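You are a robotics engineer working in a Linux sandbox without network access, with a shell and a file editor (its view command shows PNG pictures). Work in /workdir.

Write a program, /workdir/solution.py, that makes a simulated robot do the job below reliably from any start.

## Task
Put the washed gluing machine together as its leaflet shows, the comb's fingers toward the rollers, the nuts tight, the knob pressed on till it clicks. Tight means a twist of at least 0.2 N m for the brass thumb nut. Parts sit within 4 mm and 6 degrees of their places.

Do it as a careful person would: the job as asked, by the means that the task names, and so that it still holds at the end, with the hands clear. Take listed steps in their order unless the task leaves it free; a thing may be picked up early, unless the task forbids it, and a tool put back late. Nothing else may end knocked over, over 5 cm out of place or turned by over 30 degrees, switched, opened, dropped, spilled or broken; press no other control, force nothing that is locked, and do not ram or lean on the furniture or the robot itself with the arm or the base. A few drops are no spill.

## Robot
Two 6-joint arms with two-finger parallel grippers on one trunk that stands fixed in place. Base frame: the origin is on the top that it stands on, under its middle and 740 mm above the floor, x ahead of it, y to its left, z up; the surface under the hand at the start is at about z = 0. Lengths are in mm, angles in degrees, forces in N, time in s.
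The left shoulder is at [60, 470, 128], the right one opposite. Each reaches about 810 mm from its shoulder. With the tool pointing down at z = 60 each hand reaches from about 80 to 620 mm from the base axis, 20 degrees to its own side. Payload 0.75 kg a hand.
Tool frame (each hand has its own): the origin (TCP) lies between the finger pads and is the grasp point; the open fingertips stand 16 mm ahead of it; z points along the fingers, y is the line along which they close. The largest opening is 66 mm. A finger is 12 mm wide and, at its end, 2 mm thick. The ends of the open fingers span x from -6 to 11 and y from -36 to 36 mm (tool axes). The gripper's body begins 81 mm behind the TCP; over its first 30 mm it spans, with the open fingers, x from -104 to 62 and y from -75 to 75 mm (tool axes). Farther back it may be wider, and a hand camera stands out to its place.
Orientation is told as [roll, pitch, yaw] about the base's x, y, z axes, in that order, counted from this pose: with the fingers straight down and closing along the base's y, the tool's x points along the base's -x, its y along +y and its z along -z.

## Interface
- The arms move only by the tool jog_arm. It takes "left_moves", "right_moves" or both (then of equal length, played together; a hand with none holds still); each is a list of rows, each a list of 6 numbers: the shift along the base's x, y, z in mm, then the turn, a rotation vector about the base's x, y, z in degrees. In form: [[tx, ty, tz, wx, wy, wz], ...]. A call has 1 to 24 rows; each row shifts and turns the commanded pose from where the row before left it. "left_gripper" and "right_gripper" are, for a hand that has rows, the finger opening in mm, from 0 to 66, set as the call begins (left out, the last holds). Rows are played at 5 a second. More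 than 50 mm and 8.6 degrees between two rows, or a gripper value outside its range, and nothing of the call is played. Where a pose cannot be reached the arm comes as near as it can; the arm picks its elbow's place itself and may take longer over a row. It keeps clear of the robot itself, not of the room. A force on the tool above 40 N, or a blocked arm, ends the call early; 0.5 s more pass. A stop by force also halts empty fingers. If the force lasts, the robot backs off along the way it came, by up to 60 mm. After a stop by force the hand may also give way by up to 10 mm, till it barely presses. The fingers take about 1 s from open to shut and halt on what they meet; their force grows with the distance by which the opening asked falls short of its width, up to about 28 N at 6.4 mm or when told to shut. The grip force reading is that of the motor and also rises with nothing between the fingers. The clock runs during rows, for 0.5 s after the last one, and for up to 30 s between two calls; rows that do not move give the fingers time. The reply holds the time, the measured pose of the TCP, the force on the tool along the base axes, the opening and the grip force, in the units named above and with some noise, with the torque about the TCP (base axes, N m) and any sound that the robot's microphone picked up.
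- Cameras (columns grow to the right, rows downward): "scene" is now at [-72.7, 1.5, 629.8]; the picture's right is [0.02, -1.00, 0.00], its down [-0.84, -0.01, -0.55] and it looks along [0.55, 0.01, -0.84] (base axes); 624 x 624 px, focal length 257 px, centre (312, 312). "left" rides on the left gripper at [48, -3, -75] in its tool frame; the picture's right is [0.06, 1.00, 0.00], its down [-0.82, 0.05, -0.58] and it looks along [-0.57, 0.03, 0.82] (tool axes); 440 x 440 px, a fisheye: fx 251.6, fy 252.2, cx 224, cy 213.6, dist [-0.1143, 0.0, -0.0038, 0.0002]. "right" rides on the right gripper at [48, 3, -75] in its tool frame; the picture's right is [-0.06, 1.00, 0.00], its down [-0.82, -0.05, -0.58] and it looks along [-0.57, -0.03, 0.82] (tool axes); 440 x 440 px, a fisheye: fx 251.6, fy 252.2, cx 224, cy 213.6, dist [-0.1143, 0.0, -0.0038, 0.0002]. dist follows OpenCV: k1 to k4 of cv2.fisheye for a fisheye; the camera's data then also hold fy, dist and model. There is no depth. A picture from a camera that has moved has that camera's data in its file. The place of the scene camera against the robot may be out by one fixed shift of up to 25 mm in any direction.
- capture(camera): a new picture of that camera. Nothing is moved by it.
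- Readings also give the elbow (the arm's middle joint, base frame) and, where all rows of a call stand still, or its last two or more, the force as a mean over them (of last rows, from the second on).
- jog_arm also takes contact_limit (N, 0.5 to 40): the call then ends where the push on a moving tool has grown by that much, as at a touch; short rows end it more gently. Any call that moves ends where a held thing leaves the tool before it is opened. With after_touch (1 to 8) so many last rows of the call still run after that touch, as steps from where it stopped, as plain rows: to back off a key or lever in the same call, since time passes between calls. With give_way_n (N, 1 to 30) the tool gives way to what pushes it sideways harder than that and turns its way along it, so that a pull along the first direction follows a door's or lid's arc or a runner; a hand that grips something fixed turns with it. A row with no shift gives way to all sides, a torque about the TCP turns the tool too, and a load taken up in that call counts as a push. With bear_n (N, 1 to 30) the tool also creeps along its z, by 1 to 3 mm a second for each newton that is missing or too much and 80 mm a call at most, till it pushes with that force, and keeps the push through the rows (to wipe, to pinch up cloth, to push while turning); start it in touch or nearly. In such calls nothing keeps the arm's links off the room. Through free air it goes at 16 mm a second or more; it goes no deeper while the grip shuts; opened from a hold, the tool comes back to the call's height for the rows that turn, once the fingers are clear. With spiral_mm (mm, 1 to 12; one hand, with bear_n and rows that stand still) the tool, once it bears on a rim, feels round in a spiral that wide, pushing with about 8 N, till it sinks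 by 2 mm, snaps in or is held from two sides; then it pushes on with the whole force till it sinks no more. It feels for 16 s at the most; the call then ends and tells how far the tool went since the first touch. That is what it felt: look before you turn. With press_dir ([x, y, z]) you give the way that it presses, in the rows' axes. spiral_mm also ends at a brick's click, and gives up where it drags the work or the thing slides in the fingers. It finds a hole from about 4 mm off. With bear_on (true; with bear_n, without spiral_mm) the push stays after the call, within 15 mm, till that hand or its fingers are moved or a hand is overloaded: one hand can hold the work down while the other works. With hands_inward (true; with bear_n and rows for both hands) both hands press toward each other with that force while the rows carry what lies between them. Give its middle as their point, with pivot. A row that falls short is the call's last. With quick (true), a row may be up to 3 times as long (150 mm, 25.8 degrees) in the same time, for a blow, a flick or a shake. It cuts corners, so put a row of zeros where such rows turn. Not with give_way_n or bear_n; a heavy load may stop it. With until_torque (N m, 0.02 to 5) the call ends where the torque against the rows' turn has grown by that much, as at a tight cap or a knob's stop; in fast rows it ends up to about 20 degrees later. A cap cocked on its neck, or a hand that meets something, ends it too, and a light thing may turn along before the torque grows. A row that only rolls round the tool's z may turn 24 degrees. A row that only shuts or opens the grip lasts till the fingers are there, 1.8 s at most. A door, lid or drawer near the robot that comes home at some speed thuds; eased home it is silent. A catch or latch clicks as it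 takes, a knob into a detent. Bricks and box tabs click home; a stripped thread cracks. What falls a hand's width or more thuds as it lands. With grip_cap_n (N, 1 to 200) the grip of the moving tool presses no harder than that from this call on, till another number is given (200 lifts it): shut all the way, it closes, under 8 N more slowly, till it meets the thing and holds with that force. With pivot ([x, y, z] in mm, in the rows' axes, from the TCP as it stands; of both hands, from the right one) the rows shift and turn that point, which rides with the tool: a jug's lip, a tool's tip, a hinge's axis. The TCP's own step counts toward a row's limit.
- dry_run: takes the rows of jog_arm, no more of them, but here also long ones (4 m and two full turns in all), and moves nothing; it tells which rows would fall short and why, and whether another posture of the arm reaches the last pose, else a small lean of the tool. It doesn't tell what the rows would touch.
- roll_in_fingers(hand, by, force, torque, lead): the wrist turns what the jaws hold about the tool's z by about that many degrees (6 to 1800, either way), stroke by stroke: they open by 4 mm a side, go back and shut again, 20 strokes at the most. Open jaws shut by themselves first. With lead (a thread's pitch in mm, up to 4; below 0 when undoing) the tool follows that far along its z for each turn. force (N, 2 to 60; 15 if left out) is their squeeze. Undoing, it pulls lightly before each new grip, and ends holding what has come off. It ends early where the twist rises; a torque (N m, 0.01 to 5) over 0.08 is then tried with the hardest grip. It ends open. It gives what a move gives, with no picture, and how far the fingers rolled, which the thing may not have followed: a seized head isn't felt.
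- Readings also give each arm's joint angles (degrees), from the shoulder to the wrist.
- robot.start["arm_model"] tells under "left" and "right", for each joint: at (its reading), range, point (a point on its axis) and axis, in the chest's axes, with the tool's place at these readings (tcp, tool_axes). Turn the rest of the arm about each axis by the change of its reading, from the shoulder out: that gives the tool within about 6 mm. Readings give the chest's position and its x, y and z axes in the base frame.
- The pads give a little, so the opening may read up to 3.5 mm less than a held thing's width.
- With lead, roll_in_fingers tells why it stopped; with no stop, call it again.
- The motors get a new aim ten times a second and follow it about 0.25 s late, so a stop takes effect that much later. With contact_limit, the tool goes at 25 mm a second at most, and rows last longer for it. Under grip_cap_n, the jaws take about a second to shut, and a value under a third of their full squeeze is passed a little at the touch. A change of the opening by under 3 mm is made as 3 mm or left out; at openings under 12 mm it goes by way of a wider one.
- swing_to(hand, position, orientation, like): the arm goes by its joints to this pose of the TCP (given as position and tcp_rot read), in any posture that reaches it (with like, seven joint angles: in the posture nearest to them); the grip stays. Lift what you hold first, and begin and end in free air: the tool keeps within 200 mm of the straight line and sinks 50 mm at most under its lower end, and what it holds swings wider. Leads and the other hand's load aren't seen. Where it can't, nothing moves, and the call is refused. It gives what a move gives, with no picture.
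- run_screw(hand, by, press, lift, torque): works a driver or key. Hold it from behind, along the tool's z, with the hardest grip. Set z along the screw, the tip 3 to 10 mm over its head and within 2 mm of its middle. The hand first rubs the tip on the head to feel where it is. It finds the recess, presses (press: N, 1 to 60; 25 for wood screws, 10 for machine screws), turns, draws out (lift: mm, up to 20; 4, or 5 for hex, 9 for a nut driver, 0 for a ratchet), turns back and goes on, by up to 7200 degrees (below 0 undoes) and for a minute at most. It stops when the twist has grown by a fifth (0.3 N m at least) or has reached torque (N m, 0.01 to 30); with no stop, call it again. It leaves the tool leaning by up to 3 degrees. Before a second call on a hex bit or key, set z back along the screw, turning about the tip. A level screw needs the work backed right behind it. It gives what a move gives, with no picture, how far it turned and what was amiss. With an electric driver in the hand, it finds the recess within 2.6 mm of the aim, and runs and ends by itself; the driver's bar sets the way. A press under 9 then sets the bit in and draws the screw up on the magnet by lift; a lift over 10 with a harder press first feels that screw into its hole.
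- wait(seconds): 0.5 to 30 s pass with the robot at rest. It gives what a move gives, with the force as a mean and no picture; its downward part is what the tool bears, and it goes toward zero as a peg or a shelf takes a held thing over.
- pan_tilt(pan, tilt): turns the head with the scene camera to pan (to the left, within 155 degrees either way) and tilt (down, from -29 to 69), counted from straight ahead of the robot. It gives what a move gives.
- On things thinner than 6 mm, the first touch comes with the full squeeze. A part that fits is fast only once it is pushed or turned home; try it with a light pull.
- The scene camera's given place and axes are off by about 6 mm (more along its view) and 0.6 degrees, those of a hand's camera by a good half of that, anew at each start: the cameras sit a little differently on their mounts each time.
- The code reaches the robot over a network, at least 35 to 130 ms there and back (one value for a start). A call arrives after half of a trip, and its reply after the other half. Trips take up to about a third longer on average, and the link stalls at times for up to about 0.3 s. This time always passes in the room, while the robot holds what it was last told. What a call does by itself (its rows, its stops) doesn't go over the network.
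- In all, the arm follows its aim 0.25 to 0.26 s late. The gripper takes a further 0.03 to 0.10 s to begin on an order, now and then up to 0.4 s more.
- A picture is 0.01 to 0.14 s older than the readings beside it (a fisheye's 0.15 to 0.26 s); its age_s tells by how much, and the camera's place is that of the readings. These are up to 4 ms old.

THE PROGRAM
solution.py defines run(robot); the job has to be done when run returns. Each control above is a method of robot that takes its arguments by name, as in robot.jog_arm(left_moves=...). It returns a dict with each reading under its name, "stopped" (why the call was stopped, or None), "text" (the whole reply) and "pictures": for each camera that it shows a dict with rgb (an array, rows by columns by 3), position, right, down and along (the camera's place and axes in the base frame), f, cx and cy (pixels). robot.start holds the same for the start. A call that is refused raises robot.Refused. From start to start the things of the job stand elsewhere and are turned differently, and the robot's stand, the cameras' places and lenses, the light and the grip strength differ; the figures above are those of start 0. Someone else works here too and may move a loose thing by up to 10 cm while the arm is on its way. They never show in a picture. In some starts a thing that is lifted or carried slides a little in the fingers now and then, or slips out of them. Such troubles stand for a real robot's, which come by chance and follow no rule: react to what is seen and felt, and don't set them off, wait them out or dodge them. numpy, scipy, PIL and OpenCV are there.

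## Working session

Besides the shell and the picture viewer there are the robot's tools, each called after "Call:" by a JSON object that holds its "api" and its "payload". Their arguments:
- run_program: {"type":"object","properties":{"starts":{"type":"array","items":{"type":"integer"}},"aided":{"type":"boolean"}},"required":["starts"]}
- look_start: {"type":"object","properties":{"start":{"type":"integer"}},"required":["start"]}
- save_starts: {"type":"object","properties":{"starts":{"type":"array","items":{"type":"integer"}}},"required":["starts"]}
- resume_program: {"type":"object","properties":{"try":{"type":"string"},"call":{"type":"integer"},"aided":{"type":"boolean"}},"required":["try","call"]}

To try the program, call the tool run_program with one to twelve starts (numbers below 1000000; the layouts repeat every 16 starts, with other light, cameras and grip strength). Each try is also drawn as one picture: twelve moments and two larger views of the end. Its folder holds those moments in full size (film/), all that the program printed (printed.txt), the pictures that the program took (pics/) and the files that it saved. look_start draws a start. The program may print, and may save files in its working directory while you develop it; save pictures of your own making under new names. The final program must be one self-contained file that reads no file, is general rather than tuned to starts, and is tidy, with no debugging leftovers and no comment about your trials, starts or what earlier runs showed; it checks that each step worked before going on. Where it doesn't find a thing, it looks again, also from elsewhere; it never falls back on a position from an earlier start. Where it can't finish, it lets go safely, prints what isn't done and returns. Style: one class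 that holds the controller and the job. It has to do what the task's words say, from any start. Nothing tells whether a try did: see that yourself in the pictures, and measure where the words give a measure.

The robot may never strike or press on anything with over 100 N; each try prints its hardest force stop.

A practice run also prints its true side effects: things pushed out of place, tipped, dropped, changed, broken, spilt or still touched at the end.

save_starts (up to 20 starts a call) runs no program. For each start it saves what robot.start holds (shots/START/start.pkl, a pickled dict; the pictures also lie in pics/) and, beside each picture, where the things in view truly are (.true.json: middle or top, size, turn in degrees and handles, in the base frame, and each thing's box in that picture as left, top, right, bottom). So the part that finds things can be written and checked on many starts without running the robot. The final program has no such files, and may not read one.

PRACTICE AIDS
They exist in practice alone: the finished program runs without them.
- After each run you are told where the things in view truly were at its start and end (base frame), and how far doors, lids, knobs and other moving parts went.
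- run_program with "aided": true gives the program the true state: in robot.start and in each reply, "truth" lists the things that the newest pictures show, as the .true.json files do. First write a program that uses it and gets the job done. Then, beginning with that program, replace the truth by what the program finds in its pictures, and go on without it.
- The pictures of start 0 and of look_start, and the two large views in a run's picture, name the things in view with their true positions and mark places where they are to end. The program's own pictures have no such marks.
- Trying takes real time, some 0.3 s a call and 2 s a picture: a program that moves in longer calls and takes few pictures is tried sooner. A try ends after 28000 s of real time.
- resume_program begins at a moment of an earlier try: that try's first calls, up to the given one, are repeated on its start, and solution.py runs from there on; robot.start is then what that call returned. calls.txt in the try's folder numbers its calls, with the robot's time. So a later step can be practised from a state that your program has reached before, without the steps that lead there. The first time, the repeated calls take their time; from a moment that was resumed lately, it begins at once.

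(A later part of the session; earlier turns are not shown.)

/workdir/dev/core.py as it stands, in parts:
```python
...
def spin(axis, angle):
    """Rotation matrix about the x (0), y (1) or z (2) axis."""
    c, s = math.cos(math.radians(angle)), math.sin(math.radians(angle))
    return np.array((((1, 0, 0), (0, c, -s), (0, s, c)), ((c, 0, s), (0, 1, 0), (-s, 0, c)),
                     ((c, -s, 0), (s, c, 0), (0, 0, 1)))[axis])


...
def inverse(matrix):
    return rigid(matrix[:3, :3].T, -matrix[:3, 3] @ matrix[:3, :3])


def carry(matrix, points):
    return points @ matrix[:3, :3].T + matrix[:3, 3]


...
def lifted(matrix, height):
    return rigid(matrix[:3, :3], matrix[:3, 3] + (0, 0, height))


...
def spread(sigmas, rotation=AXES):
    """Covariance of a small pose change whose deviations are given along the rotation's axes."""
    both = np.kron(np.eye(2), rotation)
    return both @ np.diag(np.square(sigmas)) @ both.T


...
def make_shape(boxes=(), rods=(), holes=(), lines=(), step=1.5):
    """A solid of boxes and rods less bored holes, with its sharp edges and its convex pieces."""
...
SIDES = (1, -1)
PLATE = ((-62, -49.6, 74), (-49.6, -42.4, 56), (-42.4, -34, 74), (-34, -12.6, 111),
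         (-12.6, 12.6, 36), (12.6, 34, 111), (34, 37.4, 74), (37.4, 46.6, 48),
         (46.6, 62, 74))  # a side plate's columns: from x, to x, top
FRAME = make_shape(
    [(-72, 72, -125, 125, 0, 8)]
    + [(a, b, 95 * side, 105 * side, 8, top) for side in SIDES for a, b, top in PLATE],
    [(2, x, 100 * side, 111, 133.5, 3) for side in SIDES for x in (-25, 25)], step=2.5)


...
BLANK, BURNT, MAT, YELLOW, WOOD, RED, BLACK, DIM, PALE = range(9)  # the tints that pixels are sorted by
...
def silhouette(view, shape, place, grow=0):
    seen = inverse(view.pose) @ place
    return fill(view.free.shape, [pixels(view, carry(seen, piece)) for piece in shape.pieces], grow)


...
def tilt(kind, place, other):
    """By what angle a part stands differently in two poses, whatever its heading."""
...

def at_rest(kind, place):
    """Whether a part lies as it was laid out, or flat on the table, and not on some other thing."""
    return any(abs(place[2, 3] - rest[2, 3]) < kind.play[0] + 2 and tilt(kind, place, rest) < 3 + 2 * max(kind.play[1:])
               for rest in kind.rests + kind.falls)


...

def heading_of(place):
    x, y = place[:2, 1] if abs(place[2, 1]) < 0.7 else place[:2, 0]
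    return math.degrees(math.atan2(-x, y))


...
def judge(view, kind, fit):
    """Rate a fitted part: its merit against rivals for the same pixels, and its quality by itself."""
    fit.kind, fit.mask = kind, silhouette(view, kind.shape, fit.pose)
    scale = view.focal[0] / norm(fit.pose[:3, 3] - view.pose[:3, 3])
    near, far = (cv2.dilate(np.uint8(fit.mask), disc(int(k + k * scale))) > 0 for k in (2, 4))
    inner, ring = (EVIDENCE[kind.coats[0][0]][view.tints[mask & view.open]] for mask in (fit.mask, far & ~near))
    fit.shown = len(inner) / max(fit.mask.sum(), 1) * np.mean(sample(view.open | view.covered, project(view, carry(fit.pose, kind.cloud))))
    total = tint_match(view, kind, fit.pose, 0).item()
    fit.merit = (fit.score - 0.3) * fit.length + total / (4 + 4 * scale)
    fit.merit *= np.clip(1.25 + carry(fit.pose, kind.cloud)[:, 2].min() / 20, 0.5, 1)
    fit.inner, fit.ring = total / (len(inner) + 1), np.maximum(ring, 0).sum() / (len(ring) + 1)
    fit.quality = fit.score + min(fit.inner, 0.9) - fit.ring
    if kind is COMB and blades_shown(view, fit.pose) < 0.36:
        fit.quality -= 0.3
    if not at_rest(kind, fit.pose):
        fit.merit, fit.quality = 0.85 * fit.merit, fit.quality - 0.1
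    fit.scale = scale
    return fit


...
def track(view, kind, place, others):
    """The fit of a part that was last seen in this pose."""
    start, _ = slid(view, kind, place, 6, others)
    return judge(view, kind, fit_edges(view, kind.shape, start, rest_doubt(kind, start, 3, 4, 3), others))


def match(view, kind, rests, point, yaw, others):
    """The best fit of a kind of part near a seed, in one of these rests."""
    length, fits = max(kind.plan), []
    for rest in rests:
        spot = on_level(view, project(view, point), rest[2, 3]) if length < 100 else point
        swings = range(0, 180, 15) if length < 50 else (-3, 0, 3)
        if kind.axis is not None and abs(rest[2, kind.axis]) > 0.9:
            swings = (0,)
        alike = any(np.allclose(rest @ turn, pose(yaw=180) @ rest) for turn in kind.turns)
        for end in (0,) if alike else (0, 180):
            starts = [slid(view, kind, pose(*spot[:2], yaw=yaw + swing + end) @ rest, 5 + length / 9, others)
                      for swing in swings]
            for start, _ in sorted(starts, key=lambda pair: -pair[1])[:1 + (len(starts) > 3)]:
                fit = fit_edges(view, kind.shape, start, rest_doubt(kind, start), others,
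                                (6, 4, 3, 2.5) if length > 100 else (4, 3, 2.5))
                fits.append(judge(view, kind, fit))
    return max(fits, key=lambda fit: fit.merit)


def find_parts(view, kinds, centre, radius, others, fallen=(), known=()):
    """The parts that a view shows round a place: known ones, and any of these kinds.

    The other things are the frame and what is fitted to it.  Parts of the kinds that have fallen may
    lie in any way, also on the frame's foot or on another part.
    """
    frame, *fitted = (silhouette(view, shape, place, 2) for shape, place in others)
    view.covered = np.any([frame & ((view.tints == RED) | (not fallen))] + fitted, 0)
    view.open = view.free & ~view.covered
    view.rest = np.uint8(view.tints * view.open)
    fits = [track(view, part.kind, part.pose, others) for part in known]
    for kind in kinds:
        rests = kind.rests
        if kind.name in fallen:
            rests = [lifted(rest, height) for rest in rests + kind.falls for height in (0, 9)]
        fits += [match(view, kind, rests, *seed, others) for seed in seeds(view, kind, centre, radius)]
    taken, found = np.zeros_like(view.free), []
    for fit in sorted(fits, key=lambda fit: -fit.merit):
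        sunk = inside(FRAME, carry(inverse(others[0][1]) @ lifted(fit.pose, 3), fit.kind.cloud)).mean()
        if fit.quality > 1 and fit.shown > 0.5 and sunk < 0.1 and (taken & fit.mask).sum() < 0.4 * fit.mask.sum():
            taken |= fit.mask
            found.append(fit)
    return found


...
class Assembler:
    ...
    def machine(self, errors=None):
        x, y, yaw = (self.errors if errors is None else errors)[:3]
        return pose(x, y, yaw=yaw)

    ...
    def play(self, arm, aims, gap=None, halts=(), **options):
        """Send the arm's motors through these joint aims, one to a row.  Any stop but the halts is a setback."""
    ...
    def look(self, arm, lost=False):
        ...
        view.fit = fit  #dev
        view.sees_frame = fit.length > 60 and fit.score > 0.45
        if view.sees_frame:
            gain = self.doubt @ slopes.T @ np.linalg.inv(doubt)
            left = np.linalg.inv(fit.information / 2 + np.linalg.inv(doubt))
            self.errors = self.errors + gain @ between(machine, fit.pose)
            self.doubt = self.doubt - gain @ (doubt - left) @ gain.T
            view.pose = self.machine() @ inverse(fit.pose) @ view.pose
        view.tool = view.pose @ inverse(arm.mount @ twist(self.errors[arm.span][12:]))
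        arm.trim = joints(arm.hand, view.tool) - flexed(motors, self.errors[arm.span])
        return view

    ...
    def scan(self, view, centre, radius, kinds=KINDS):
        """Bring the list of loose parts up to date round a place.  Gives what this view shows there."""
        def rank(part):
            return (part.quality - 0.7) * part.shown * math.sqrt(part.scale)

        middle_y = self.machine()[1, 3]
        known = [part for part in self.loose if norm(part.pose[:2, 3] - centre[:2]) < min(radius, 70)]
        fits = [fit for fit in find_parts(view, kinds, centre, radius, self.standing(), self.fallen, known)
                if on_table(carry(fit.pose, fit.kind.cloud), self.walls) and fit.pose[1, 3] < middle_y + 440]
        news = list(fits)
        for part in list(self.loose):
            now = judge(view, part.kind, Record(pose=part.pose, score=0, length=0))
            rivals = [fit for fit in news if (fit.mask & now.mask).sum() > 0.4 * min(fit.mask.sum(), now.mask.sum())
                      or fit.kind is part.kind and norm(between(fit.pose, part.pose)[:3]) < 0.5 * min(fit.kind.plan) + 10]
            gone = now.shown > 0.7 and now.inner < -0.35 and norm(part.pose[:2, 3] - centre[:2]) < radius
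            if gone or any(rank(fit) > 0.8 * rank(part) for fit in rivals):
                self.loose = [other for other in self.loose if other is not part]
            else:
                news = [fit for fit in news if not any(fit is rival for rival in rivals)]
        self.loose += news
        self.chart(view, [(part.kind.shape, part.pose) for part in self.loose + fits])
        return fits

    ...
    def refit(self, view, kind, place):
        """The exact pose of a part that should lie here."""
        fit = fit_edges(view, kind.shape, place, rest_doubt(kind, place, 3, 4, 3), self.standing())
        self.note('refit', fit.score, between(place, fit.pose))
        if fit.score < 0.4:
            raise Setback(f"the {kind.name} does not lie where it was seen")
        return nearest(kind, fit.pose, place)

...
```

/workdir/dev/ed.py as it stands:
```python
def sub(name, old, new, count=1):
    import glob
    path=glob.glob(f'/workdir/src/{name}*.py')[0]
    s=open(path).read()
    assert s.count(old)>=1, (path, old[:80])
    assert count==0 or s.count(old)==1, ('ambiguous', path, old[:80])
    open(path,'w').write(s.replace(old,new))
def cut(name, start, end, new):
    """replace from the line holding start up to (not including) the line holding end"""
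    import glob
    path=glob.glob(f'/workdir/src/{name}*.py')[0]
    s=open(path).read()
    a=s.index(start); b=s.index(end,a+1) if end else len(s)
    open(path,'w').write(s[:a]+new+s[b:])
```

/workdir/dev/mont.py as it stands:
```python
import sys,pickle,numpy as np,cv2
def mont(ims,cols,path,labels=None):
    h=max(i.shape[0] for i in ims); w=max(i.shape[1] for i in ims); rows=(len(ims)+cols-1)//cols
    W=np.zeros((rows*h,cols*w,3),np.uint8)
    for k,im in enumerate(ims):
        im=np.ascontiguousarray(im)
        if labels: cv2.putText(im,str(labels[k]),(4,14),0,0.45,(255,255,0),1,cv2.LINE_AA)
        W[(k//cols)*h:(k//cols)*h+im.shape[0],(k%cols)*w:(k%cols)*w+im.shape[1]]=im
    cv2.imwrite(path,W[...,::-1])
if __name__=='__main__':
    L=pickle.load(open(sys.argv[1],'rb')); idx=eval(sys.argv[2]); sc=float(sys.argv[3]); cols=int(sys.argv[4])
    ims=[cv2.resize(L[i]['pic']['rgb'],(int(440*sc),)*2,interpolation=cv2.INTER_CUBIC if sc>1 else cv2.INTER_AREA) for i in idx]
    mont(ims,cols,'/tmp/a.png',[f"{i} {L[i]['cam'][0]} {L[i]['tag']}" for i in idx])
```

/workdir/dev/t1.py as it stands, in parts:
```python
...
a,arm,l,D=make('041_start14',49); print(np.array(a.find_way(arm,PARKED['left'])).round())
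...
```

```bash
cd /workdir; sed -n 260,520p src/60_handle.py
```

```text
        def good(place):
            miss = between(self.machine() @ arm.seat, place)
            return norm(miss[:2]) < 3.5 and norm(miss[3:]) < 5 and -4 < self.shortfall(step, place) < 4

        arm = self.worker
        if good(found := self.locate(step, good)):
            return
        self.fitted.pop()
        try:
            self.travel(arm, backed(found @ inverse(arm.hold.grasp), 50), min(arm.width + 8, 66))
            self.grab(arm, step.kind, self.refit(self.look(arm), step.kind, found))
        finally:
            self.fitted += [step] * (arm.held is None)
        self.mount(arm, step)
        raise Setback(f"the {step.kind.name} sat badly and was put in anew")

    # ------------------------------------------------------------------ the nuts

    def wrist_twist(self, arm):
        """The torque that the last joint works against, clockwise from above."""
        return -forward(arm.hand, self.motors(arm))[:3, 2] @ self.reading[arm.hand + "_moment"]

    def stroke(self, arm):
        """Turn a nut on quickly, as far as the wrist goes.  Gives whether it turned freely."""
        self.roll(arm, STROKE, until_torque=0.15, halts=("torque", "left the tool"))
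        return not self.reading["stopped"]

    def draw_up(self, arm, enough):
        """Turn a nut on in small steps.  Gives the highest twist that lasted for two of them."""
        twists, peak = [self.wrist_twist(arm)], 0
        while arm.aim[5] < STROKE + 8 and len(twists) < 16 and peak < enough:
            self.roll(arm, arm.aim[5] + 5, halts=("left the tool",))
            twists.append(self.wrist_twist(arm))
            peak = max(peak, np.mean(twists[-2:]))
        self.note('TWIST', enough, np.array(twists))
        return peak

    def start_nut(self, arm, step):
        """Put a nut on its stud and turn it into the thread."""
        self.insert(arm, step)
        arm.held = None
        self.stroke(arm)
        self.let_go(arm, 16, 18)

    def regrip(self, arm, step):
        """Turn the wrist back above a nut, and take it anew, well clear of the cap bar."""
        def grip():
            upright = (pose(yaw=heading_of(self.tool(arm))) @ DOWN)[:3, :3]
            return rigid(upright, (self.machine() @ step.seat)[:3, 3] + 0.5 * Z - upright @ NUT_PAD)

        if gap_between(NUT, self.tool(arm), lifted(grip(), 18)) > 18:
            self.travel(arm, lifted(grip(), 50), arm.width + 16)
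            self.look(arm)
            self.glide(arm, lifted(grip(), 20))
        self.roll(arm, -STROKE)
        self.look(arm)
        goal = grip()
        self.line_up(arm, lifted(goal, 8), NUT_PAD, Z, 1)
        self.shift(arm, Z * (goal[2, 3] - self.tool(arm)[2, 3]))
        self.fingers(arm, 0)
        if self.gap(arm) < 12:
            self.fitted.pop()
            self.fallen.add(NUT.name)
        if not arm.width - 4.5 < self.gap(arm) < arm.width + 2:
            raise Setback("the nut is not on its stud")

    def tighten(self, step):
        """Run a nut down in quick strokes until it resists, then draw it up slowly, measuring the twist."""
        arm, idle, twists = self.worker, [0.1], [0]
        for _ in range(18):
            self.regrip(arm, step)
            if twists[-1] < TIGHT / 2 and self.stroke(arm):
                idle.append(self.wrist_twist(arm))
            else:
                friction = np.median(idle)
                self.note('IDLE', len(idle), friction)
                twists.append(self.draw_up(arm, friction + 1.45 * TIGHT) - friction)
            self.let_go(arm, 16, 18)
            if max(twists) > max(1.55 - 0.15 * sum(np.array(twists) > TIGHT), 1.05) * TIGHT:
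                return self.shift(arm, 30 * Z, 8)
        raise Setback("the nut does not come tight")

    # ------------------------------------------------------------------ the knob

    def find_bore(self):
        """Look at an end of the knob, whose outline doesn't tell which of them has the bore."""
        for part in self.candidates(KNOB):
            self.focus = part.pose[:3, 3]
            for arm, side in itertools.product(self.by_distance(self.focus), SIDES):
                view = self.look_at(arm, self.focus, 150, heading_of(part.pose) + 90 * side, -20)
                fits = [fit for fit in self.scan(view, self.focus, 70) if fit.kind is KNOB] if view else []
                if view and not fits:
                    break
                if fits and (end := bored_end(view, fits[0].pose)):
                    fits[0].pose = fits[0].pose @ pose(yaw=90 - 90 * end)
                    self.loose = [other for other in self.loose if other.kind is not KNOB] + fits[:1]
                    self.note('BORE', end, fits[0].pose[:3, 1])
                    return
            self.give_up_on(part)
        raise Setback("the knob's bore is not seen")

    def start_knob(self, arm, step):
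        """Set the knob against the shaft's end and feel round for the bore."""
        self.clicked = False
        for k in range(5):
            self.check_hold(arm)
            offset = spin(1, 90 * k) @ Z * 1.5 * (k > 0)
            self.line_up(arm, self.over(arm, step, step.gate + 3, offset), carry(arm.grasp, 14 * Y), step.back)
            self.play(arm, [arm.aim] * 3, halts=("",), bear_n=12, spiral_mm=4, press_dir=(-step.back).tolist())
            self.anchor(arm)
            self.watch(arm)
            miss = between(self.machine() @ arm.seat, self.carried(arm))[:3]
            self.note('FEEL', miss)
            if miss @ step.back < step.gate - 5 and norm(np.cross(miss, step.back)) < 4:
                return self.let_go(arm)
            self.shift(arm, step.back * (step.gate + 12 - miss @ step.back))
            self.watch(arm)
        raise Setback("the knob does not go on the shaft")

    def press_home(self, step):
        """Push on the knob's face with the shut fingertips, harder and harder until it clicks."""
        self.locate(step, lambda place: True)
        if self.clicked:
            return
        corner, face = np.array((8.7, 0, TIP[2])), (self.machine() @ step.seat)[:3, 3] + 14 * step.back
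        site, options = Record(terrain=self.terrain(), heights=(0, 0), twist=200), []
        for arm, lean, yaw in itertools.product(self.arms, (60, 50, 40, 30), (0, 15, -15)):
            turn = (pose(roll=lean, yaw=yaw) @ pose(yaw=-90) @ DOWN)[:3, :3]
            tool = rigid(turn, face + 14 * step.back - turn @ corner)
            options.append((stance_cost(arm.hand, tool, 0, site) - 1.1 * lean_cost(tool) + abs(yaw) / 5, arm, tool))
        cost, arm, tool = min(options, key=lambda option: option[0])
        if cost == np.inf:
            raise Setback("there is no room to press the knob")
        self.note('PRESS', arm.hand, tool[:3, 2], cost)
        self.travel(arm, moved(tool, np.r_[15 * step.back, 0, 0, 0]), 20)
        self.look(arm)
        self.fingers(arm, 0)
        self.line_up(arm, tool, corner, step.back, 1)
        self.shift(arm, -17 * step.back, 4)
        touch = arm.aim
        for force in (8, 14, 19, 24, 28, 32):
            aim = touch + giving(arm.hand, self.motors(arm), corner, -force * step.back)
            self.play(arm, list(np.linspace(arm.aim, aim, 5)[1:]) + [aim] * 2)
            self.note('push', force, self.reading[arm.hand + '_contact_force'], carry(self.tool(arm), corner) - face, self.clicked)
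            if self.clicked:
                break
        self.play(arm, list(np.linspace(arm.aim, touch, 8)[1:]))
        self.shift(arm, 30 * step.back, 8)
        if not self.clicked:
            raise Setback("the knob does not click")

    # ------------------------------------------------------------------ the job

    def missing(self):
        sure = [part for part in self.loose if self.trust(part) > 0.9] + self.fitted
        return [kind for kind in KINDS if sum(part.kind is kind for part in sure) < kind.count]

    def search(self, kind):
        """Look for a part that is missing: where the work was, round that place, then all over the table."""
        for k in range(7):
            if k and kind not in self.missing():
                return
            point = (self.focus + spin(2, 150 * k) @ X * (110 * (k > 0))) * (1, 1, 0)
            for arm in self.by_distance(point):
                if view := self.look_at(arm, point, 260, 40 * (k % 3 - 1) * (k > 0)):
                    self.scan(view, point, 160)
                    break
        self.fallen.add(kind.name)
        self.survey(240, 60 * len(self.failures) % 180 - 60, self.missing())

    def free_hands(self):
        """After a setback: put back what a hand still holds, and draw the hands off the work."""
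        for arm in self.arms:
            if arm.held:
                if arm.held is KNOB:
                    self.shift(arm, -20 * Y)
                depth = -self.clearance(carry(self.carried(arm), arm.held.cloud))
                self.shift(arm, Z * np.clip(depth + 20, 0, 150), 10)
                self.watch(arm)
                home = make_site(arm.held, arm.origin, 6, self.terrain())
                self.set_down(arm, plan_return(arm.hand, arm.held, arm.grasp, arm.width + 6, home))
            elif not arm.parked:
                self.fingers(arm, np.clip(self.gap(arm) + 6, arm.width + 6, 66))
                depth = -self.clearance(carry(self.tool(arm), self.body(arm)))
                self.shift(arm, -np.clip(depth + 55, 0, 30) * self.tool(arm)[:3, 2], 8)

    def persist(self, action, kind=None):
        """Try an action until it works, clearing up and looking again after a setback.  Gives whether it did."""
        for attempt in range(10):
            try:
                if attempt:
                    self.free_hands()
                if attempt and kind:
                    self.search(kind)
                action()
                return True
            except (Setback, ValueError, IndexError, cv2.error) as setback:
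                print(f"Setback: {setback}.")
                self.note('SETBACK', setback, self.where(setback))
        return False

    def do(self, number):
        """One step of the leaflet: put the part on, unless it is on already, and make sure of it."""
        step = STEPS[number]
        if len(self.fitted) == number:
            self.mount(self.fetch(step), step)
        (self.tighten if step.kind is NUT else self.press_home if step.kind is KNOB else self.inspect)(step)

    def unload(self):
        """The last resort for a part that cannot be put back: lower it to what is beneath, and let go."""
        for arm in self.arms:
            if arm.held:
                lowest = carry(self.carried(arm), arm.held.cloud)[:, 2].min()
                self.shift(arm, -Z * min(lowest, 115), contact_limit=10, halts=("",))
                self.let_go(arm)

    def withdraw(self):
        for arm in sorted(self.arms, key=lambda arm: arm is not self.worker):
            self.park(arm)

    def assemble(self):
        """The whole job.  Gives the numbers of the steps that are not done."""
        undone = list(range(len(STEPS)))
        if not self.persist(self.get_bearings):
            return undone
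        for number, step in enumerate(STEPS):
            if self.persist(functools.partial(self.do, number), step.kind):
                undone.remove(number)
            elif not self.persist(self.free_hands) or len(self.fitted) == number:
                break
        with contextlib.suppress(Setback):
            self.unload()
        self.persist(self.withdraw)
        return undone


def run(robot):
    undone = Assembler(robot).assemble()
    for number in undone:
        print(f"Not done: step {number + 1}, the {STEPS[number].kind.name}.")
    if not undone:
        print("The gluing machine is put together.")
```

```bash
cd /workdir/dev; cat build.sh harness.py e_job.py e_drop.py e_res.py mk.py t1.py ed.py; cat nn.sh; cat r_drop.py; cat v.py vp.py
```

```text
#!/bin/bash
# build.sh exp.py : solution.py = sources + dev harness + experiment ; no argument: the final program
cd /workdir
if [ -z "$1" ]; then cat src/[0-9]*.py | grep -vE '^\s*self\.note\(|#dev$' > solution.py; else cat src/[0-9]*.py dev/harness.py dev/$1 > solution.py; fi
python -c "import ast;ast.parse(open('solution.py').read())"; wc -l solution.py

# ======================= dev harness =======================
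import pickle, time, os, sys, re
np.set_printoptions(precision=2,suppress=True,linewidth=170,floatmode='fixed')
cv2.setNumThreads(0)
def guarded(robot,body):
    import traceback
    a=Dev(robot)
    try: body(a)
    except Exception as e:
        a.say('EXC',repr(e)[:300],[f'{f.name}:{f.lineno}' for f in traceback.extract_tb(e.__traceback__)][2:])
    finally: a.save()
class Dev(Assembler):
    def __init__(s,robot):
        s.log=[]; s.tag=''; s.t0=time.process_time(); s.w0=time.time()
        class R:
            start=robot.start; n=0; Refused=robot.Refused
            def __getattr__(r,name):
                f=getattr(robot,name)
                def g(**kw):
                    out=f(**kw); r.n+=1
                    if name=='capture': s.last=out; s.pic=out['pictures'][kw['camera']]
                    return out
                return g
        r=R()
        if 'left_position' not in r.start or 'left' not in r.start.get('pictures',{}) or 'scene' not in r.start['pictures']:
            r.start=dict(robot.wait(seconds=0.5)); r.start['pictures']={h:robot.capture(camera=h)['pictures'][h] for h in ('left','right')}; r.n=3
        super().__init__(r)
    def say(s,*a): print(f'[{s.robot.n} {s.reading["time_s"]:.0f}s cpu{time.process_time()-s.t0:.0f}]',*a,flush=True)
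    def look(s,arm,*a,**k):
        v=super().look(arm,*a,**k)
        with open('pics.pkl','ab') as f: pickle.dump(s.pic,f)
        s.log.append(dict(pose=v.pose,free=np.packbits(v.free),hand=arm.hand,tool=v.tool,gap=s.gap(arm),motors=v.motors,machine=s.machine(),tag=s.tag,n=s.robot.n,
            things=[(t.kind.name,t.pose.copy()) for t in s.loose],fitted=[(t.kind.name,t.seat) for t in s.fitted],held=(arm.held.name,arm.grasp.copy()) if arm.held else None,fit=(v.fit.score,v.fit.length),truth=s.last.get('truth'),fallen=set(s.fallen)))
        if s.verbose: s.say('look',len(s.log)-1,arm.hand,'frame %.2f %d'%(v.fit.score,v.fit.length),'trim',arm.trim)
        return v
    verbose=False
    def scan(s,v,c,r,*a):
        F=super().scan(v,c,r,*a); s.log[-1].update(centre=c,radius=r,found=[(f.kind.name,f.pose.copy(),f.quality) for f in F]); return F
    def census(s): return ' '.join('%s%s(%.0f,%.0f,%.1f)'%(t.kind.name[:3],'v' if t.pose[2,2]<-.5 else '',*t.pose[:2,3],t.quality) for t in sorted(s.loose,key=lambda t:t.kind.name))
    def count(s): return ' '.join('%s:%d'%(k.name[:4],n) for k in KINDS for n in [sum(t.kind is k for t in s.loose)] if n!=k.count) or 'complete'
    def save(s): pickle.dump(dict(log=s.log,errors=s.errors,doubt=s.doubt,bare=np.packbits(s.bare),pale=np.packbits(s.pale),seen=np.packbits(s.seen),clutter=np.packbits(s.clutter),loose=[(t.kind.name,t.pose,t.quality,t.scale,t.shown) for t in s.loose],mounts=[getattr(a,'mount',None) for a in s.arms]),open('log.pkl','wb'))
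    quiet=False
    def note(s,*a):
        with open('notes.txt','a') as f: print(f'[{s.robot.n} {s.reading["time_s"]:.0f}s L{len(s.log)-1}]',*[round(float(x),2) if isinstance(x,(float,np.floating)) else x for x in a],file=f)
    STATE=('errors','doubt','loose','fitted','seen','bare','pale','clutter','arms','failures','tried','fallen','focus')
    def dump(s,path):
        class P(pickle.Pickler):
            def persistent_id(p,o): return o.name if any(o is k for k in KINDS) else next((i for i,t in enumerate(STEPS) if t is o),None)
        for t in s.loose: t.mask=None
        d={k:getattr(s,k) for k in s.STATE}; d['worker']=s.worker.hand if s.worker else None
        for k in ('seen','bare','pale','clutter'): d[k]=np.packbits(d[k])
        with open(path,'wb') as f: P(f).dump(d)
    def restore(s,path,arms=False):
        class U(pickle.Unpickler):
            def persistent_load(p,n): return STEPS[n] if isinstance(n,int) else next(k for k in KINDS if k.name==n)
        d=U(open(path,'rb')).load()
        for k in ('seen','bare','pale','clutter'): d[k]=np.unpackbits(d[k])[:MAP_SIZE[0]*MAP_SIZE[1]].reshape(MAP_SIZE)>0
        for new,old in zip(s.arms,d.pop('arms')):
            for k in (old.__dict__ if arms else ('mount','mat','given')): setattr(new,k,getattr(old,k))
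        s.tried=[]; s.__dict__.update(d); s.worker=next((a for a in s.arms if getattr(a,'hand',0)==d.get('worker')),None); s.walls=wall_distance(s.pale&~s.bare|~s.seen,s.bare,s.machine())
    def prepare(s):
        S=os.getcwd().split('start')[-1]; path=f'/workdir/cache/{S}.pkl'
        if os.path.exists(path): s.restore(path)
        else:
            s.get_bearings(); s.survey(); s.dump(path)
    def watch(s,arm,*a):
        v=super().watch(arm,*a); s.log[-1]['grasp']=arm.grasp; return v
    def where(s,e):
        import traceback
        return ' '.join(f'{f.name}:{f.lineno}' for f in traceback.extract_tb(e.__traceback__)[2:])
    def get_bearings(s):
        if s.walls is not None and s.loose: return
        S=os.getcwd().split('start')[-1]; path=f'/workdir/cache/{S}.pkl'
        if s.cached and os.path.exists(path): s.restore(path)
        else: super().get_bearings(); s.dump(path)
        s.say(s.count(),s.machine()[:2,3].round()); s.note('CENSUS',s.census())
    cached=False
    def do(s,k):
        s.tag=STEPS[k].kind.name; s.note('=====',k,s.tag)
        super().do(k); s.dump(f'ck{k+1}.pkl'); s.note('DONE',k+1,'call',s.robot.n,'wall',int(time.time()-s.w0))
    def persist(s,action,kind=None):
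        if getattr(action,'args',None) and action.args[0]<s.first: return True
        if getattr(action,'args',None) and action.args[0]>=s.last_step: return True
        return super().persist(action,kind)
    first=0; last_step=99
    drop_in=None
    def play(s,arm,aims,gap=None,*a,**k):
        """dev: let the part fall after so many rows of carrying"""
        if s.drop_in is None or not arm.held or gap is not None: return super().play(arm,aims,gap,*a,**k)
        if s.drop_in>=len(aims): s.drop_in-=len(aims); return super().play(arm,aims,gap,*a,**k)
        n,s.drop_in=s.drop_in,None
        super().play(arm,list(aims[:n+1]),None,*a,**k)
        kind,arm.held,s.focus=arm.held,None,s.carried(arm)[:3,3]
        super().play(arm,list(aims[n+1:n+3]) or [arm.aim],min(arm.width+20,66),halts=("",))
        s.fallen.add(kind.name); s.note('DROPPED',kind.name,s.focus)
        raise Setback(f"the {kind.name} was let fall")
def body(a):
    undone=a.assemble()
    import resource
    a.say('undone',undone,'wall',int(time.time()-a.w0),'MB',resource.getrusage(resource.RUSAGE_SELF).ru_maxrss//1000)
def run(robot): guarded(robot,body)
def body(a):
    S=int(os.getcwd().split('start')[-1]); rng=np.random.default_rng(S)
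    a.persist(a.get_bearings)
    order=[NUT,CAP,BEARING,NUT,SPACER,COMB,KNOB,NUT,CAP,BEARING,[BRASS,STEEL,RUBBER][S%3],NUT,[BRASS,STEEL,RUBBER][(S+1)%3],PAN]
    base=a.candidates
    for kind in order:
        if a.reading['time_s']>2300: break
        step=[t for t in STEPS if t.kind is kind]; step=step[rng.integers(len(step))]
        a.tag=kind.name; a.fallen=set(); a.note('=====',kind.name)
        mine=base(kind)
        if not mine: a.note('RESULT',kind.name,'none'); continue
        target=mine[rng.integers(len(mine))]; others=[p.pose[:3,3].copy() for p in mine if p is not target]
        a.candidates=lambda k: sorted((p for p in a.loose if p.kind is k and all(norm(p.pose[:3,3]-o)>15 for o in others)),key=a.trust,reverse=True)[:1]
        a.drop_in=int(rng.integers(5,8) if rng.random()<0.35 else rng.integers(8,36)); t0=a.reading['time_s']; a.tries=0
        def act():
            a.tries+=1
            if a.tries>6: return
            arm=a.fetch(step); a.check_hold(arm)
            if a.drop_in is not None:
                a.approach(arm,step); a.drop_in=0; a.shift(arm,Z)
            a.note('HELD',len(a.log)-1)
            home=make_site(kind,lifted(rigid(arm.origin[:3,:3],arm.origin[:3,3]),0),6,a.terrain())
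            a.set_down(arm,plan_return(arm.hand,kind,arm.grasp,arm.width+6,home))
        ok=a.persist(act,kind) and a.tries<=6
        a.drop_in=None; a.note('RESULT',kind.name,ok,'tries',a.tries,'time',int(a.reading['time_s']-t0)); a.save()
        if not ok: a.persist(a.free_hands)
    a.say('wall',int(time.time()-a.w0))
def run(robot): guarded(robot,body)
def body(a):
    src,k=open('/workdir/dev/resume.txt').read().split()[:2]; last=int(open('/workdir/dev/resume.txt').read().split()[2])
    a.restore(f'/workdir/runs/{src}/ck{k}.pkl',arms=True); a.first=int(k); a.last_step=last
    for arm in a.arms: arm.parked=False
    undone=a.assemble()
    a.say('undone',undone,'wall',int(time.time()-a.w0))
def run(robot): guarded(robot,body)
from lib import *
exec(open('/workdir/dev/harness.py').read())
def make(run,i,D=None):
    D=D or load(run); l=D['log'][i]; a=Dev.__new__(Dev); a.note=lambda *x:None
    U=lambda k:np.unpackbits(D[k])[:MAP_SIZE[0]*MAP_SIZE[1]].reshape(MAP_SIZE)>0
    a.seen,a.bare,a.pale,a.clutter=map(U,('seen','bare','pale','clutter')); a.errors=D['errors'].copy(); a.fallen=set(l.get('fallen',())); a.failures=[]; a.tried=[]
    a.loose=[Record(kind=KIND[n],pose=T,quality=1.4,shown=1,scale=1) for n,T in l['things']]
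    a.fitted=STEPS[:len(l['fitted'])]; a.walls=wall_distance(a.pale&~a.bare|~a.seen,a.bare,a.machine())
    arm=Record(hand=l['hand'],held=KIND[l['held'][0]] if l['held'] else None,grasp=l['held'][1] if l['held'] else None)
    a.angles=lambda arm: joints(l['hand'],l['tool']); a.gap=lambda arm: l['gap']
    return a,arm,l,D
def parts_of_room(hand,q,points,heights,walls):
    elbow, wrist, tool = limbs(hand, q)
    corners = carry(pose(*SHOULDERS[hand], yaw=q[0]), 300 * spin(1, q[1] - 11.3)[:, 2] + UPPER_CORNERS); points=carry(tool,points)
    return np.array(((points[:, 2] - below(heights, points)).min(),below(walls,points).min()-10,below(walls,corners).min()-10,below(walls, np.linspace(elbow, wrist, 5)).min() - 32,norm(points[:, :2] - SHOULDERS[hand][:2]).min() - 85))
from mk import *
a,arm,l,D=make('041_start14',49); print(np.array(a.find_way(arm,PARKED['left'])).round())
import core
ims=[];lab=[]
for run,i,kind,P in (('2',181,BEARING,None),('2',182,BEARING,None),('10',102,NUT,None),('10',134,NUT,None),('10',108,NUT,None),('3',47,BEARING,None),('3',208,SPACER,None),('12',137,NUT,None)):
    a,arm,l,D=make('041_start'+run,i); v=view_of(l)
    t0=time.time(); F=find_parts(v,[kind],l['centre'],l['radius'],a.standing(),{kind.name}); dt=time.time()-t0
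    print(run,i,'%.1fs'%dt,l['centre'].round(),l['radius'])
    for p,yaw in seeds(v,kind,l['centre'],l['radius']):
        f=match(v,kind,[lifted(r,h) for r in kind.rests+kind.falls for h in (0,9)],p,yaw,a.standing())
        print('    ',p.round(),f.pose[:3,3].round(),f.pose[2,:3].round(1),'s%.2f in%.2f ring%.2f q%.2f m%.0f sh%.2f'%(f.score,f.inner,f.ring,f.quality,f.merit,f.shown),any(norm(g.pose[:3,3]-f.pose[:3,3])<1 for g in F))
    ims.append(PAL[v.tints][:260,60:380]); lab.append(f'{run} {i}')
mont(ims,4,'/tmp/a.png',lab)
def sub(name, old, new, count=1):
    import glob
    path=glob.glob(f'/workdir/src/{name}*.py')[0]
    s=open(path).read()
    assert s.count(old)>=1, (path, old[:80])
    assert count==0 or s.count(old)==1, ('ambiguous', path, old[:80])
    open(path,'w').write(s.replace(old,new))
def cut(name, start, end, new):
    """replace from the line holding start up to (not including) the line holding end"""
    import glob
    path=glob.glob(f'/workdir/src/{name}*.py')[0]
    s=open(path).read()
    a=s.index(start); b=s.index(end,a+1) if end else len(s)
    open(path,'w').write(s[:a]+new+s[b:])
#!/bin/bash
# nn.sh run from to regex count
awk -v a=$2 -v b=$3 '{match($0,/L[0-9]+\]/); n=substr($0,RSTART+1,RLENGTH-2)+0; if(n>=a&&n<=b) print}' /workdir/runs/$1/notes.txt | grep -E "$4" | sed -E 's/^\[[0-9]+ //; s/ +/ /g; s/ (do|fetch|approach|act|free_hands|search):[0-9]+.*//' | cut -c1-${6:-130} | head -${5:-14}
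import sys,re,glob,pickle
import numpy as np
NAME={'nut':'brass thumb nut','cap bar':'black cap bar','bearing':'bronze half bearing','spacer':'white spacer block','comb':'pick-off comb','pan':'glue pan','brass roller':'brass glue roller','rubber roller':'rubber feed roller','steel roller':'steel metering roller'}
def landed(L,i,kind):
    """true state of the part that moved: first sighting after look i that differs from all sightings before"""
    nm=lambda t: t['name']==NAME.get(kind) or kind=='knob' and 'knob' in t['name']
    last={}
    old=[t['centre'] for l in L[:i+1] for t in (l['truth'] or []) if nm(t)]
    for j in range(i+1,min(i+40,len(L))):
        for t in L[j]['truth'] or []:
            if nm(t) and all(np.linalg.norm(np.subtract(t['centre'],o))>0.5 for o in old): return j,t
    return None,None
if __name__=='__main__':
  for d in sorted(glob.glob(f'/workdir/runs/{sys.argv[1]}*')):
    L=pickle.load(open(d+'/log.pkl','rb'))['log']; print(d.split('/')[-1]); M=L[-1]['machine']; drop=None; plans=0
    for line in open(d+'/notes.txt'):
        i=int(re.search(r'L(-?\d+)\]',line)[1])
        if 'DROPPED' in line:
            kind=re.search(r'DROPPED (.*?) \[',line)[1]; f=[float(x) for x in re.search(r'\[([^\[]*)\]\s*$',line)[1].split()]; j,t=landed(L,i,kind); plans=0
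            drop='L%d from (%.0f,%.0f,%.0f)'%(i,*f)+(' -> (%.0f,%.0f,%.0f) tilt %d%s'%(*t['centre'],t['tilt'],' FRAME' if (np.abs(np.subtract(t['centre'][:2],M[:2,3]))<(80,133)).all() else '') if t else ' unseen')
        plans+='PLAN' in line
        if 'RESULT' in line:
            r=line.split('RESULT')[1].strip()
            if 'True tries 2' not in r or len(sys.argv)>2: print('   ',r,'|',drop,'plans',plans,'end L%d'%i)
            drop=None
"""v.py run 'idx list' [scale cols crop]: looks with overlays"""
from lib import *
run=sys.argv[1]; D=load(run); idx=eval(sys.argv[2]); sc=float(sys.argv[3]) if len(sys.argv)>3 else 1.5; cols=int(sys.argv[4]) if len(sys.argv)>4 else 3
crop=eval(sys.argv[5]) if len(sys.argv)>5 else (0,330,0,440); plain=len(sys.argv)>6
ims=[]
for i in idx:
    l=D['log'][i]; v=view_of(l); items=[]
    if l['held']: items.append((KIND[l['held'][0]].shape,l['tool']@l.get('grasp',l['held'][1])))
    items+=[(FRAME,l['machine'])]+[(KIND[n].shape,l['machine']@T) for n,T in l.get('fitted',[])]
    items+=[(KIND[n].shape,T) for n,T,q in l.get('found',[])]
    im=show(v,[] if plain else items,sc); r0,r1,c0,c1=[int(c*sc) for c in crop]; ims.append(im[r0:r1,c0:c1])
mont(ims,cols,'/tmp/a.png',[f"{i} {D['log'][i]['tag']}" for i in idx])
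"""vp.py 'run,i0,i1,x,y,z[,n[,half]]' ... : the closest views of a point, with the fits"""
from lib import *
ims=[];lab=[]
for spec in sys.argv[1:]:
    run,*r=spec.split(','); i0,i1,x,y,z,*more=map(int,r); n,half=(more+[2,70][len(more):])[:2]
    D=load(run); L=D['log']; P=np.array((x,y,z),float); c=[]
    for i in range(i0,min(i1+1,len(L))):
        l=L[i]; d=P-l['pose'][:3,3]; q=carry(inverse(l['pose']),P)
        if q[2]>0.75*norm(q) and q[1]<0.35*q[2]: c.append((norm(d)+(0 if 'found' in l else 40),i))
    for d,i in sorted(sorted(c)[:n],key=lambda p:p[1]):
        l=L[i]; v=view_of(l); u=project(v,P); h=int(half*252/norm(P-l['pose'][:3,3])); sc=max(140/h,1)
        F=[(n_,T,q) for n_,T,q in l.get('found',[]) if norm(T[:2,3]-P[:2])<half]
        im=show(v,[(KIND[n_].shape,T) for n_,T,q in F],sc); im=np.pad(im,((400,400),(400,400),(0,0))); a,b=(u*sc).astype(int)+400; H=int(h*sc)
        ims.append(cv2.resize(im[b-H:b+H,a-H:a+H],(280,280),interpolation=cv2.INTER_AREA)); lab.append(f'{run[9:]}:{i} '+' '.join('%s%.1f'%(n_[:3],q) for n_,T,q in F))
        for n_,T,q in F: print(run[9:],i,n_,T[:3,3].round(),T[2,:3],'q%.2f'%q)
mont(ims,5,'/tmp/a.png',lab)
```

```bash
cd /workdir; sed -n 92,116p src/50_control.py; cat dev/lib.py; ls runs | tail -30
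```

```text
        effort = np.maximum(norm(steps[:, :3]) / pace, norm(steps[:, 3:]) / 6.5)
        effort = np.r_[0, np.cumsum(np.maximum(effort, np.abs(np.diff(dense, axis=0)).max(1) / 9))]
        count = int(effort[-1]) + 1 + 2 * (effort[-1] > 1.5)
        speed = np.minimum(np.minimum(np.arange(count), np.arange(count)[::-1]) / 3 + 1 / 3, 1)
        aims, last, slack = [], path[0], arm.slack
        for done in np.cumsum(speed) / speed.sum() * effort[-1]:
            q = np.array([np.interp(done, effort, column) for column in dense.T])
            last, slack = q, np.clip(slack + 4 * (q - last), -FRICTION, FRICTION)
            aims.append(q - path[0] + arm.aim - arm.slack + slack)
        self.play(arm, aims + aims[-1:] * rest, **options)

    def glide(self, arm, goal, pace=12, **options):
        """Move the tool along a straight line."""
        start = self.tool(arm)
        step = between(start, goal)
        shares = np.linspace(0, 1, int(norm(step[:3]) / 15) + 2)[1:]
        self.follow(arm, [joints(arm.hand, moved(start, step * share)) for share in shares], pace, **options)

    def trace(self, arm, offsets, **options):
        """Take the command, unturned, through these offsets from where it is."""
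        command = forward(arm.hand, arm.aim)
        self.play(arm, [joints(arm.hand, rigid(command[:3, :3], command[:3, 3] + offset))
                        for offset in offsets], **options)

    def shift(self, arm, offset, pace=5, **options):
"""dev: load the sources as one module namespace"""
import glob, sys, pickle, types
def source(): return ''.join(open(f).read() for f in sorted(glob.glob('/workdir/src/[0-9]*.py')))
open('/workdir/dev/core.py','w').write(source())
sys.path.insert(0,'/workdir/dev')
from core import *
from mont import mont
np.set_printoptions(precision=2,suppress=True,linewidth=170,floatmode='fixed')
def show(view,items=(),sc=2,gamma=0.75,mask=None,others=()):
    rgb=view.rgb.copy()
    if mask is not None: rgb[~mask]=rgb[~mask]*0.6+np.array([0,0,70])
    im=cv2.resize((255*(rgb/255.)**gamma).clip(0,255).astype(np.uint8),None,fx=sc,fy=sc,interpolation=cv2.INTER_CUBIC)
    items=list(items)
    for k,(sh,T) in enumerate(items):
        P,_=in_sight(view,sh,T,items[:k]+items[k+1:]+list(others))
        for u,v in ((project(view,P)+.5)*sc-.5).round().astype(int):
            if 0<=v<im.shape[0]-1 and 0<=u<im.shape[1]-1: im[v:v+1+(sc>2.4),u:u+1+(sc>2.4)]=[(0,255,255),(0,0,255),(255,0,255),(255,0,0)][k%4]
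    return im
def read_pose(r,h): 
    return pose(*r[h+'_position'],*r[h+'_tcp_rot'])@DOWN
def load(run):
    D=pickle.load(open(f'/workdir/runs/{run}/log.pkl','rb'))
    if D['log'] and 'pic' not in D['log'][0]:
        f=open(f'/workdir/runs/{run}/pics.pkl','rb')
        for l in D['log']: l['pic']=pickle.load(f)
    return D
def view_of(l):
    v=make_view(l['pic']); v.pose=l['pose']; v.free=np.unpackbits(l['free'])[:v.free.size].reshape(v.free.shape)>0; v.tool=l['tool']; paint(v); return v
PAL=np.array([(0,0,160),(0,200,255),(0,130,0),(255,220,0),(170,110,50),(255,0,0),(0,0,0),(100,100,130),(240,240,240)],np.uint8)
KIND={k.name:k for k in KINDS}
036_start35
036_start40
036_start42
036_start45
037_start48
037_start49
037_start50
037_start51
037_start52
037_start56
037_start58
037_start61
038_start58
039_start58
040_start69
040_start70
040_start71
040_start72
040_start73
040_start75
040_start76
040_start77
041_start10
041_start12
041_start14
041_start15
041_start2
041_start3
041_start5
041_start7
```

```bash
cd /workdir; rm -rf src_bak9; cp -r src src_bak9; cd dev; cat > p1.py <<'EOF'
from ed import *
sub('20','''FRAME = make_shape(
    [(-72, 72, -125, 125, 0, 8)]
    + [(a, b, 95 * side, 105 * side, 8, top) for side in SIDES for a, b, top in PLATE],
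    [(2, x, 100 * side, 111, 133.5, 3) for side in SIDES for x in (-25, 25)], step=2.5)
''','''FOOT = (72, 125, 8)  # half the depth and width of the frame's foot, and its height
SIDE_PLATES = make_shape([(a, b, 95 * side, 105 * side, FOOT[2], top) for side in SIDES for a, b, top in PLATE],
                         [(2, x, 100 * side, 111, 133.5, 3) for side in SIDES for x in (-25, 25)])
FRAME = make_shape([((-FOOT[0], FOOT[0]), (-FOOT[1], FOOT[1]), (0, FOOT[2])), *SIDE_PLATES.boxes],
                   SIDE_PLATES.rods, step=2.5)
''')
cut('35','def at_rest','def heading_of','''def floor(view, point):
    """The height of what is under a point: the frame's foot or the table."""
    return FOOT[2] * (np.abs(carry(inverse(view.machine), point)[:2]) < FOOT[:2]).all()


def at_rest(view, kind, place):
    """Whether a part lies as it was laid out, or flat on the floor, and not on some other thing."""
    height = place[2, 3] - floor(view, place[:3, 3])
    return any(abs(height - rest[2, 3]) < kind.play[0] + 2 and tilt(kind, place, rest) < 3 + 2 * max(kind.play[1:])
               for rest in kind.rests + kind.falls)


def rest_doubt(view, kind, place, shift=4, turn=6, most=10):
    height, roll, pitch = np.minimum(kind.play if at_rest(view, kind, place) else (6, 10, 10), most)
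    return spread((shift, shift, height, roll, pitch, turn), spin(2, heading_of(place)))


''')
sub('35','if not at_rest(kind, fit.pose):','if not at_rest(view, kind, fit.pose):')
sub('35','rest_doubt(kind, start, 3, 4, 3)','rest_doubt(view, kind, start, 3, 4, 3)')
sub('35','rest_doubt(kind, start), others','rest_doubt(view, kind, start), others')
sub('35','''    for rest in rests:
        spot =''','''    for rest in rests:
        rest = lifted(rest, floor(view, point))
        spot =''')
sub('60','rest_doubt(kind, place, 3, 4, 3)','rest_doubt(view, kind, place, 3, 4, 3)')
sub('35','''    view.covered = np.any([frame & ((view.tints == RED) | (not fallen))] + fitted, 0)
''','''    if fallen:
        frame = silhouette(view, SIDE_PLATES, view.machine, 2) & (view.tints == RED)
    view.covered = np.any([frame] + fitted, 0)
''')
sub('35','carry(inverse(others[0][1]) @ lifted','carry(inverse(view.machine) @ lifted')
sub('50','''        view.tool = view.pose @ inverse(arm.mount''','''        view.machine = self.machine()
        view.tool = view.pose @ inverse(arm.mount''')
sub('50','< min(radius, 70)]','< radius]')
EOF
python p1.py; sed -i "s/v.tool=l\['tool'\]; paint(v)/v.tool=l['tool']; v.machine=l['machine']; paint(v)/" lib.py; python t1.py
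```

```text
[[-85.00  55.00  22.00   0.00 105.00  95.00]
 [-61.00  32.00  62.00   0.00  88.00  65.00]
 [-30.00   1.00  81.00   0.00  99.00  24.00]
 [ -6.00  -1.00  82.00   0.00  99.00  -6.00]
 [ -6.00  -1.00  82.00   0.00  99.00  -6.00]]
2 181 1.5s [ 282.00 -119.00    0.00] 160
     [268.00 -39.00   8.00] [265.00 -43.00  16.00] [-0.00  0.00 -1.00] s0.84 in0.58 ring0.00 q1.43 m94 sh1.00 True
     [ 252.00 -227.00    8.00] [ 251.00 -223.00   16.00] [-1.00 -0.00  0.00] s0.31 in0.73 ring0.00 q1.04 m49 sh1.00 True
     [ 178.00 -193.00    8.00] [ 178.00 -189.00   16.00] [-1.00  0.00 -0.00] s0.38 in0.73 ring0.00 q1.11 m48 sh1.00 True
2 182 2.5s [187.00 -64.00   0.00] 160
     [ 177.00 -192.00    8.00] [ 175.00 -188.00   16.00] [-1.00  0.00 -0.00] s0.32 in0.67 ring0.00 q0.99 m47 sh1.00 False
     [273.00 -40.00   8.00] [264.00 -42.00  16.00] [ 0.00  0.00 -1.00] s0.74 in0.54 ring0.19 q1.09 m78 sh1.00 True
     [193.00 -50.00   8.00] [191.00 -50.00  16.00] [-1.00 -0.00 -0.00] s0.32 in0.87 ring0.00 q1.19 m60 sh1.00 True
     [245.00 -34.00   8.00] [252.00 -40.00  18.00] [-0.00  1.00 -0.00] s0.42 in0.73 ring0.29 q0.86 m70 sh1.00 False
     [241.00 -68.00   8.00] [229.00 -66.00  31.00] [-0.00  1.00  0.20] s0.74 in0.26 ring0.15 q0.76 m44 sh1.00 False
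10 102 0.2s [ 360.00 -210.00   10.00] 180.0
     [ 476.00 -142.00    6.00] [ 473.00 -138.00    6.00] [-0.00 -0.00 -1.00] s0.46 in0.77 ring0.19 q1.04 m54 sh1.00 True
10 134 0.4s [ 360.00 -210.00   10.00] 180.0
     [ 476.00 -140.00    6.00] [ 476.00 -143.00    7.00] [0.00 0.00 1.00] s0.43 in0.80 ring0.08 q1.15 m51 sh1.00 True
     [ 274.00 -204.00    6.00] [ 277.00 -202.00   16.00] [ 0.00 -0.00 -1.00] s0.70 in0.78 ring0.00 q1.48 m87 sh1.00 True
10 108 0.3s [ 240.00 -141.00   21.00] 70
     [ 240.00 -135.00    6.00] [ 222.00 -143.00   11.00] [0.20 0.10 1.00] s0.53 in-0.17 ring0.09 q0.18 m1 sh1.00 False
3 47 2.6s [ 162.00 -173.00    0.00] 160
     [ 306.00 -195.00    8.00] [ 296.00 -194.00   16.00] [-1.00  0.00  0.00] s0.32 in0.42 ring0.00 q0.74 m30 sh1.00 False
     [ 140.00 -287.00    8.00] [ 141.00 -285.00    8.00] [ 0.00 -0.00  1.00] s0.72 in0.80 ring0.00 q1.53 m98 sh1.00 True
     [ 184.00 -325.00    8.00] [ 184.00 -323.00    8.00] [-0.00 -0.00 -1.00] s0.71 in0.64 ring0.01 q1.33 m73 sh1.00 True
     [  44.00 -197.00    8.00] [  44.00 -195.00    9.00] [0.00 1.00 0.00] s0.35 in0.61 ring0.10 q0.86 m45 sh1.00 False
     [160.00 -47.00   8.00] [162.00 -51.00   8.00] [0.00 0.00 1.00] s0.65 in0.29 ring0.10 q0.84 m49 sh1.00 False
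3 208 0.9s [ 200.00 -255.00    0.00] 160
     [ 276.00 -301.00   21.00] [ 268.00 -300.00   21.00] [0.00 0.00 1.00] s0.60 in0.20 ring0.00 q0.80 m65 sh1.00 False
     [  90.00 -221.00   21.00] [  98.00 -220.00   10.00] [0.00 1.00 0.00] s0.02 in0.49 ring0.37 q0.14 m50 sh1.00 False
     [ 150.00 -213.00   21.00] [ 139.00 -201.00   10.00] [0.00 1.00 0.00] s0.03 in0.50 ring0.46 q0.07 m63 sh1.00 False
12 137 0.4s [ 215.00 -398.00    0.00] 160
     [ 257.00 -370.00    6.00] [ 262.00 -367.00    7.00] [ 0.00 -0.00  1.00] s0.76 in0.99 ring0.20 q1.46 m91 sh1.00 True
     [ 171.00 -270.00    6.00] [ 171.00 -273.00   12.00] [0.00 1.00 0.00] s0.62 in0.25 ring0.03 q0.83 m26 sh1.00 False
```

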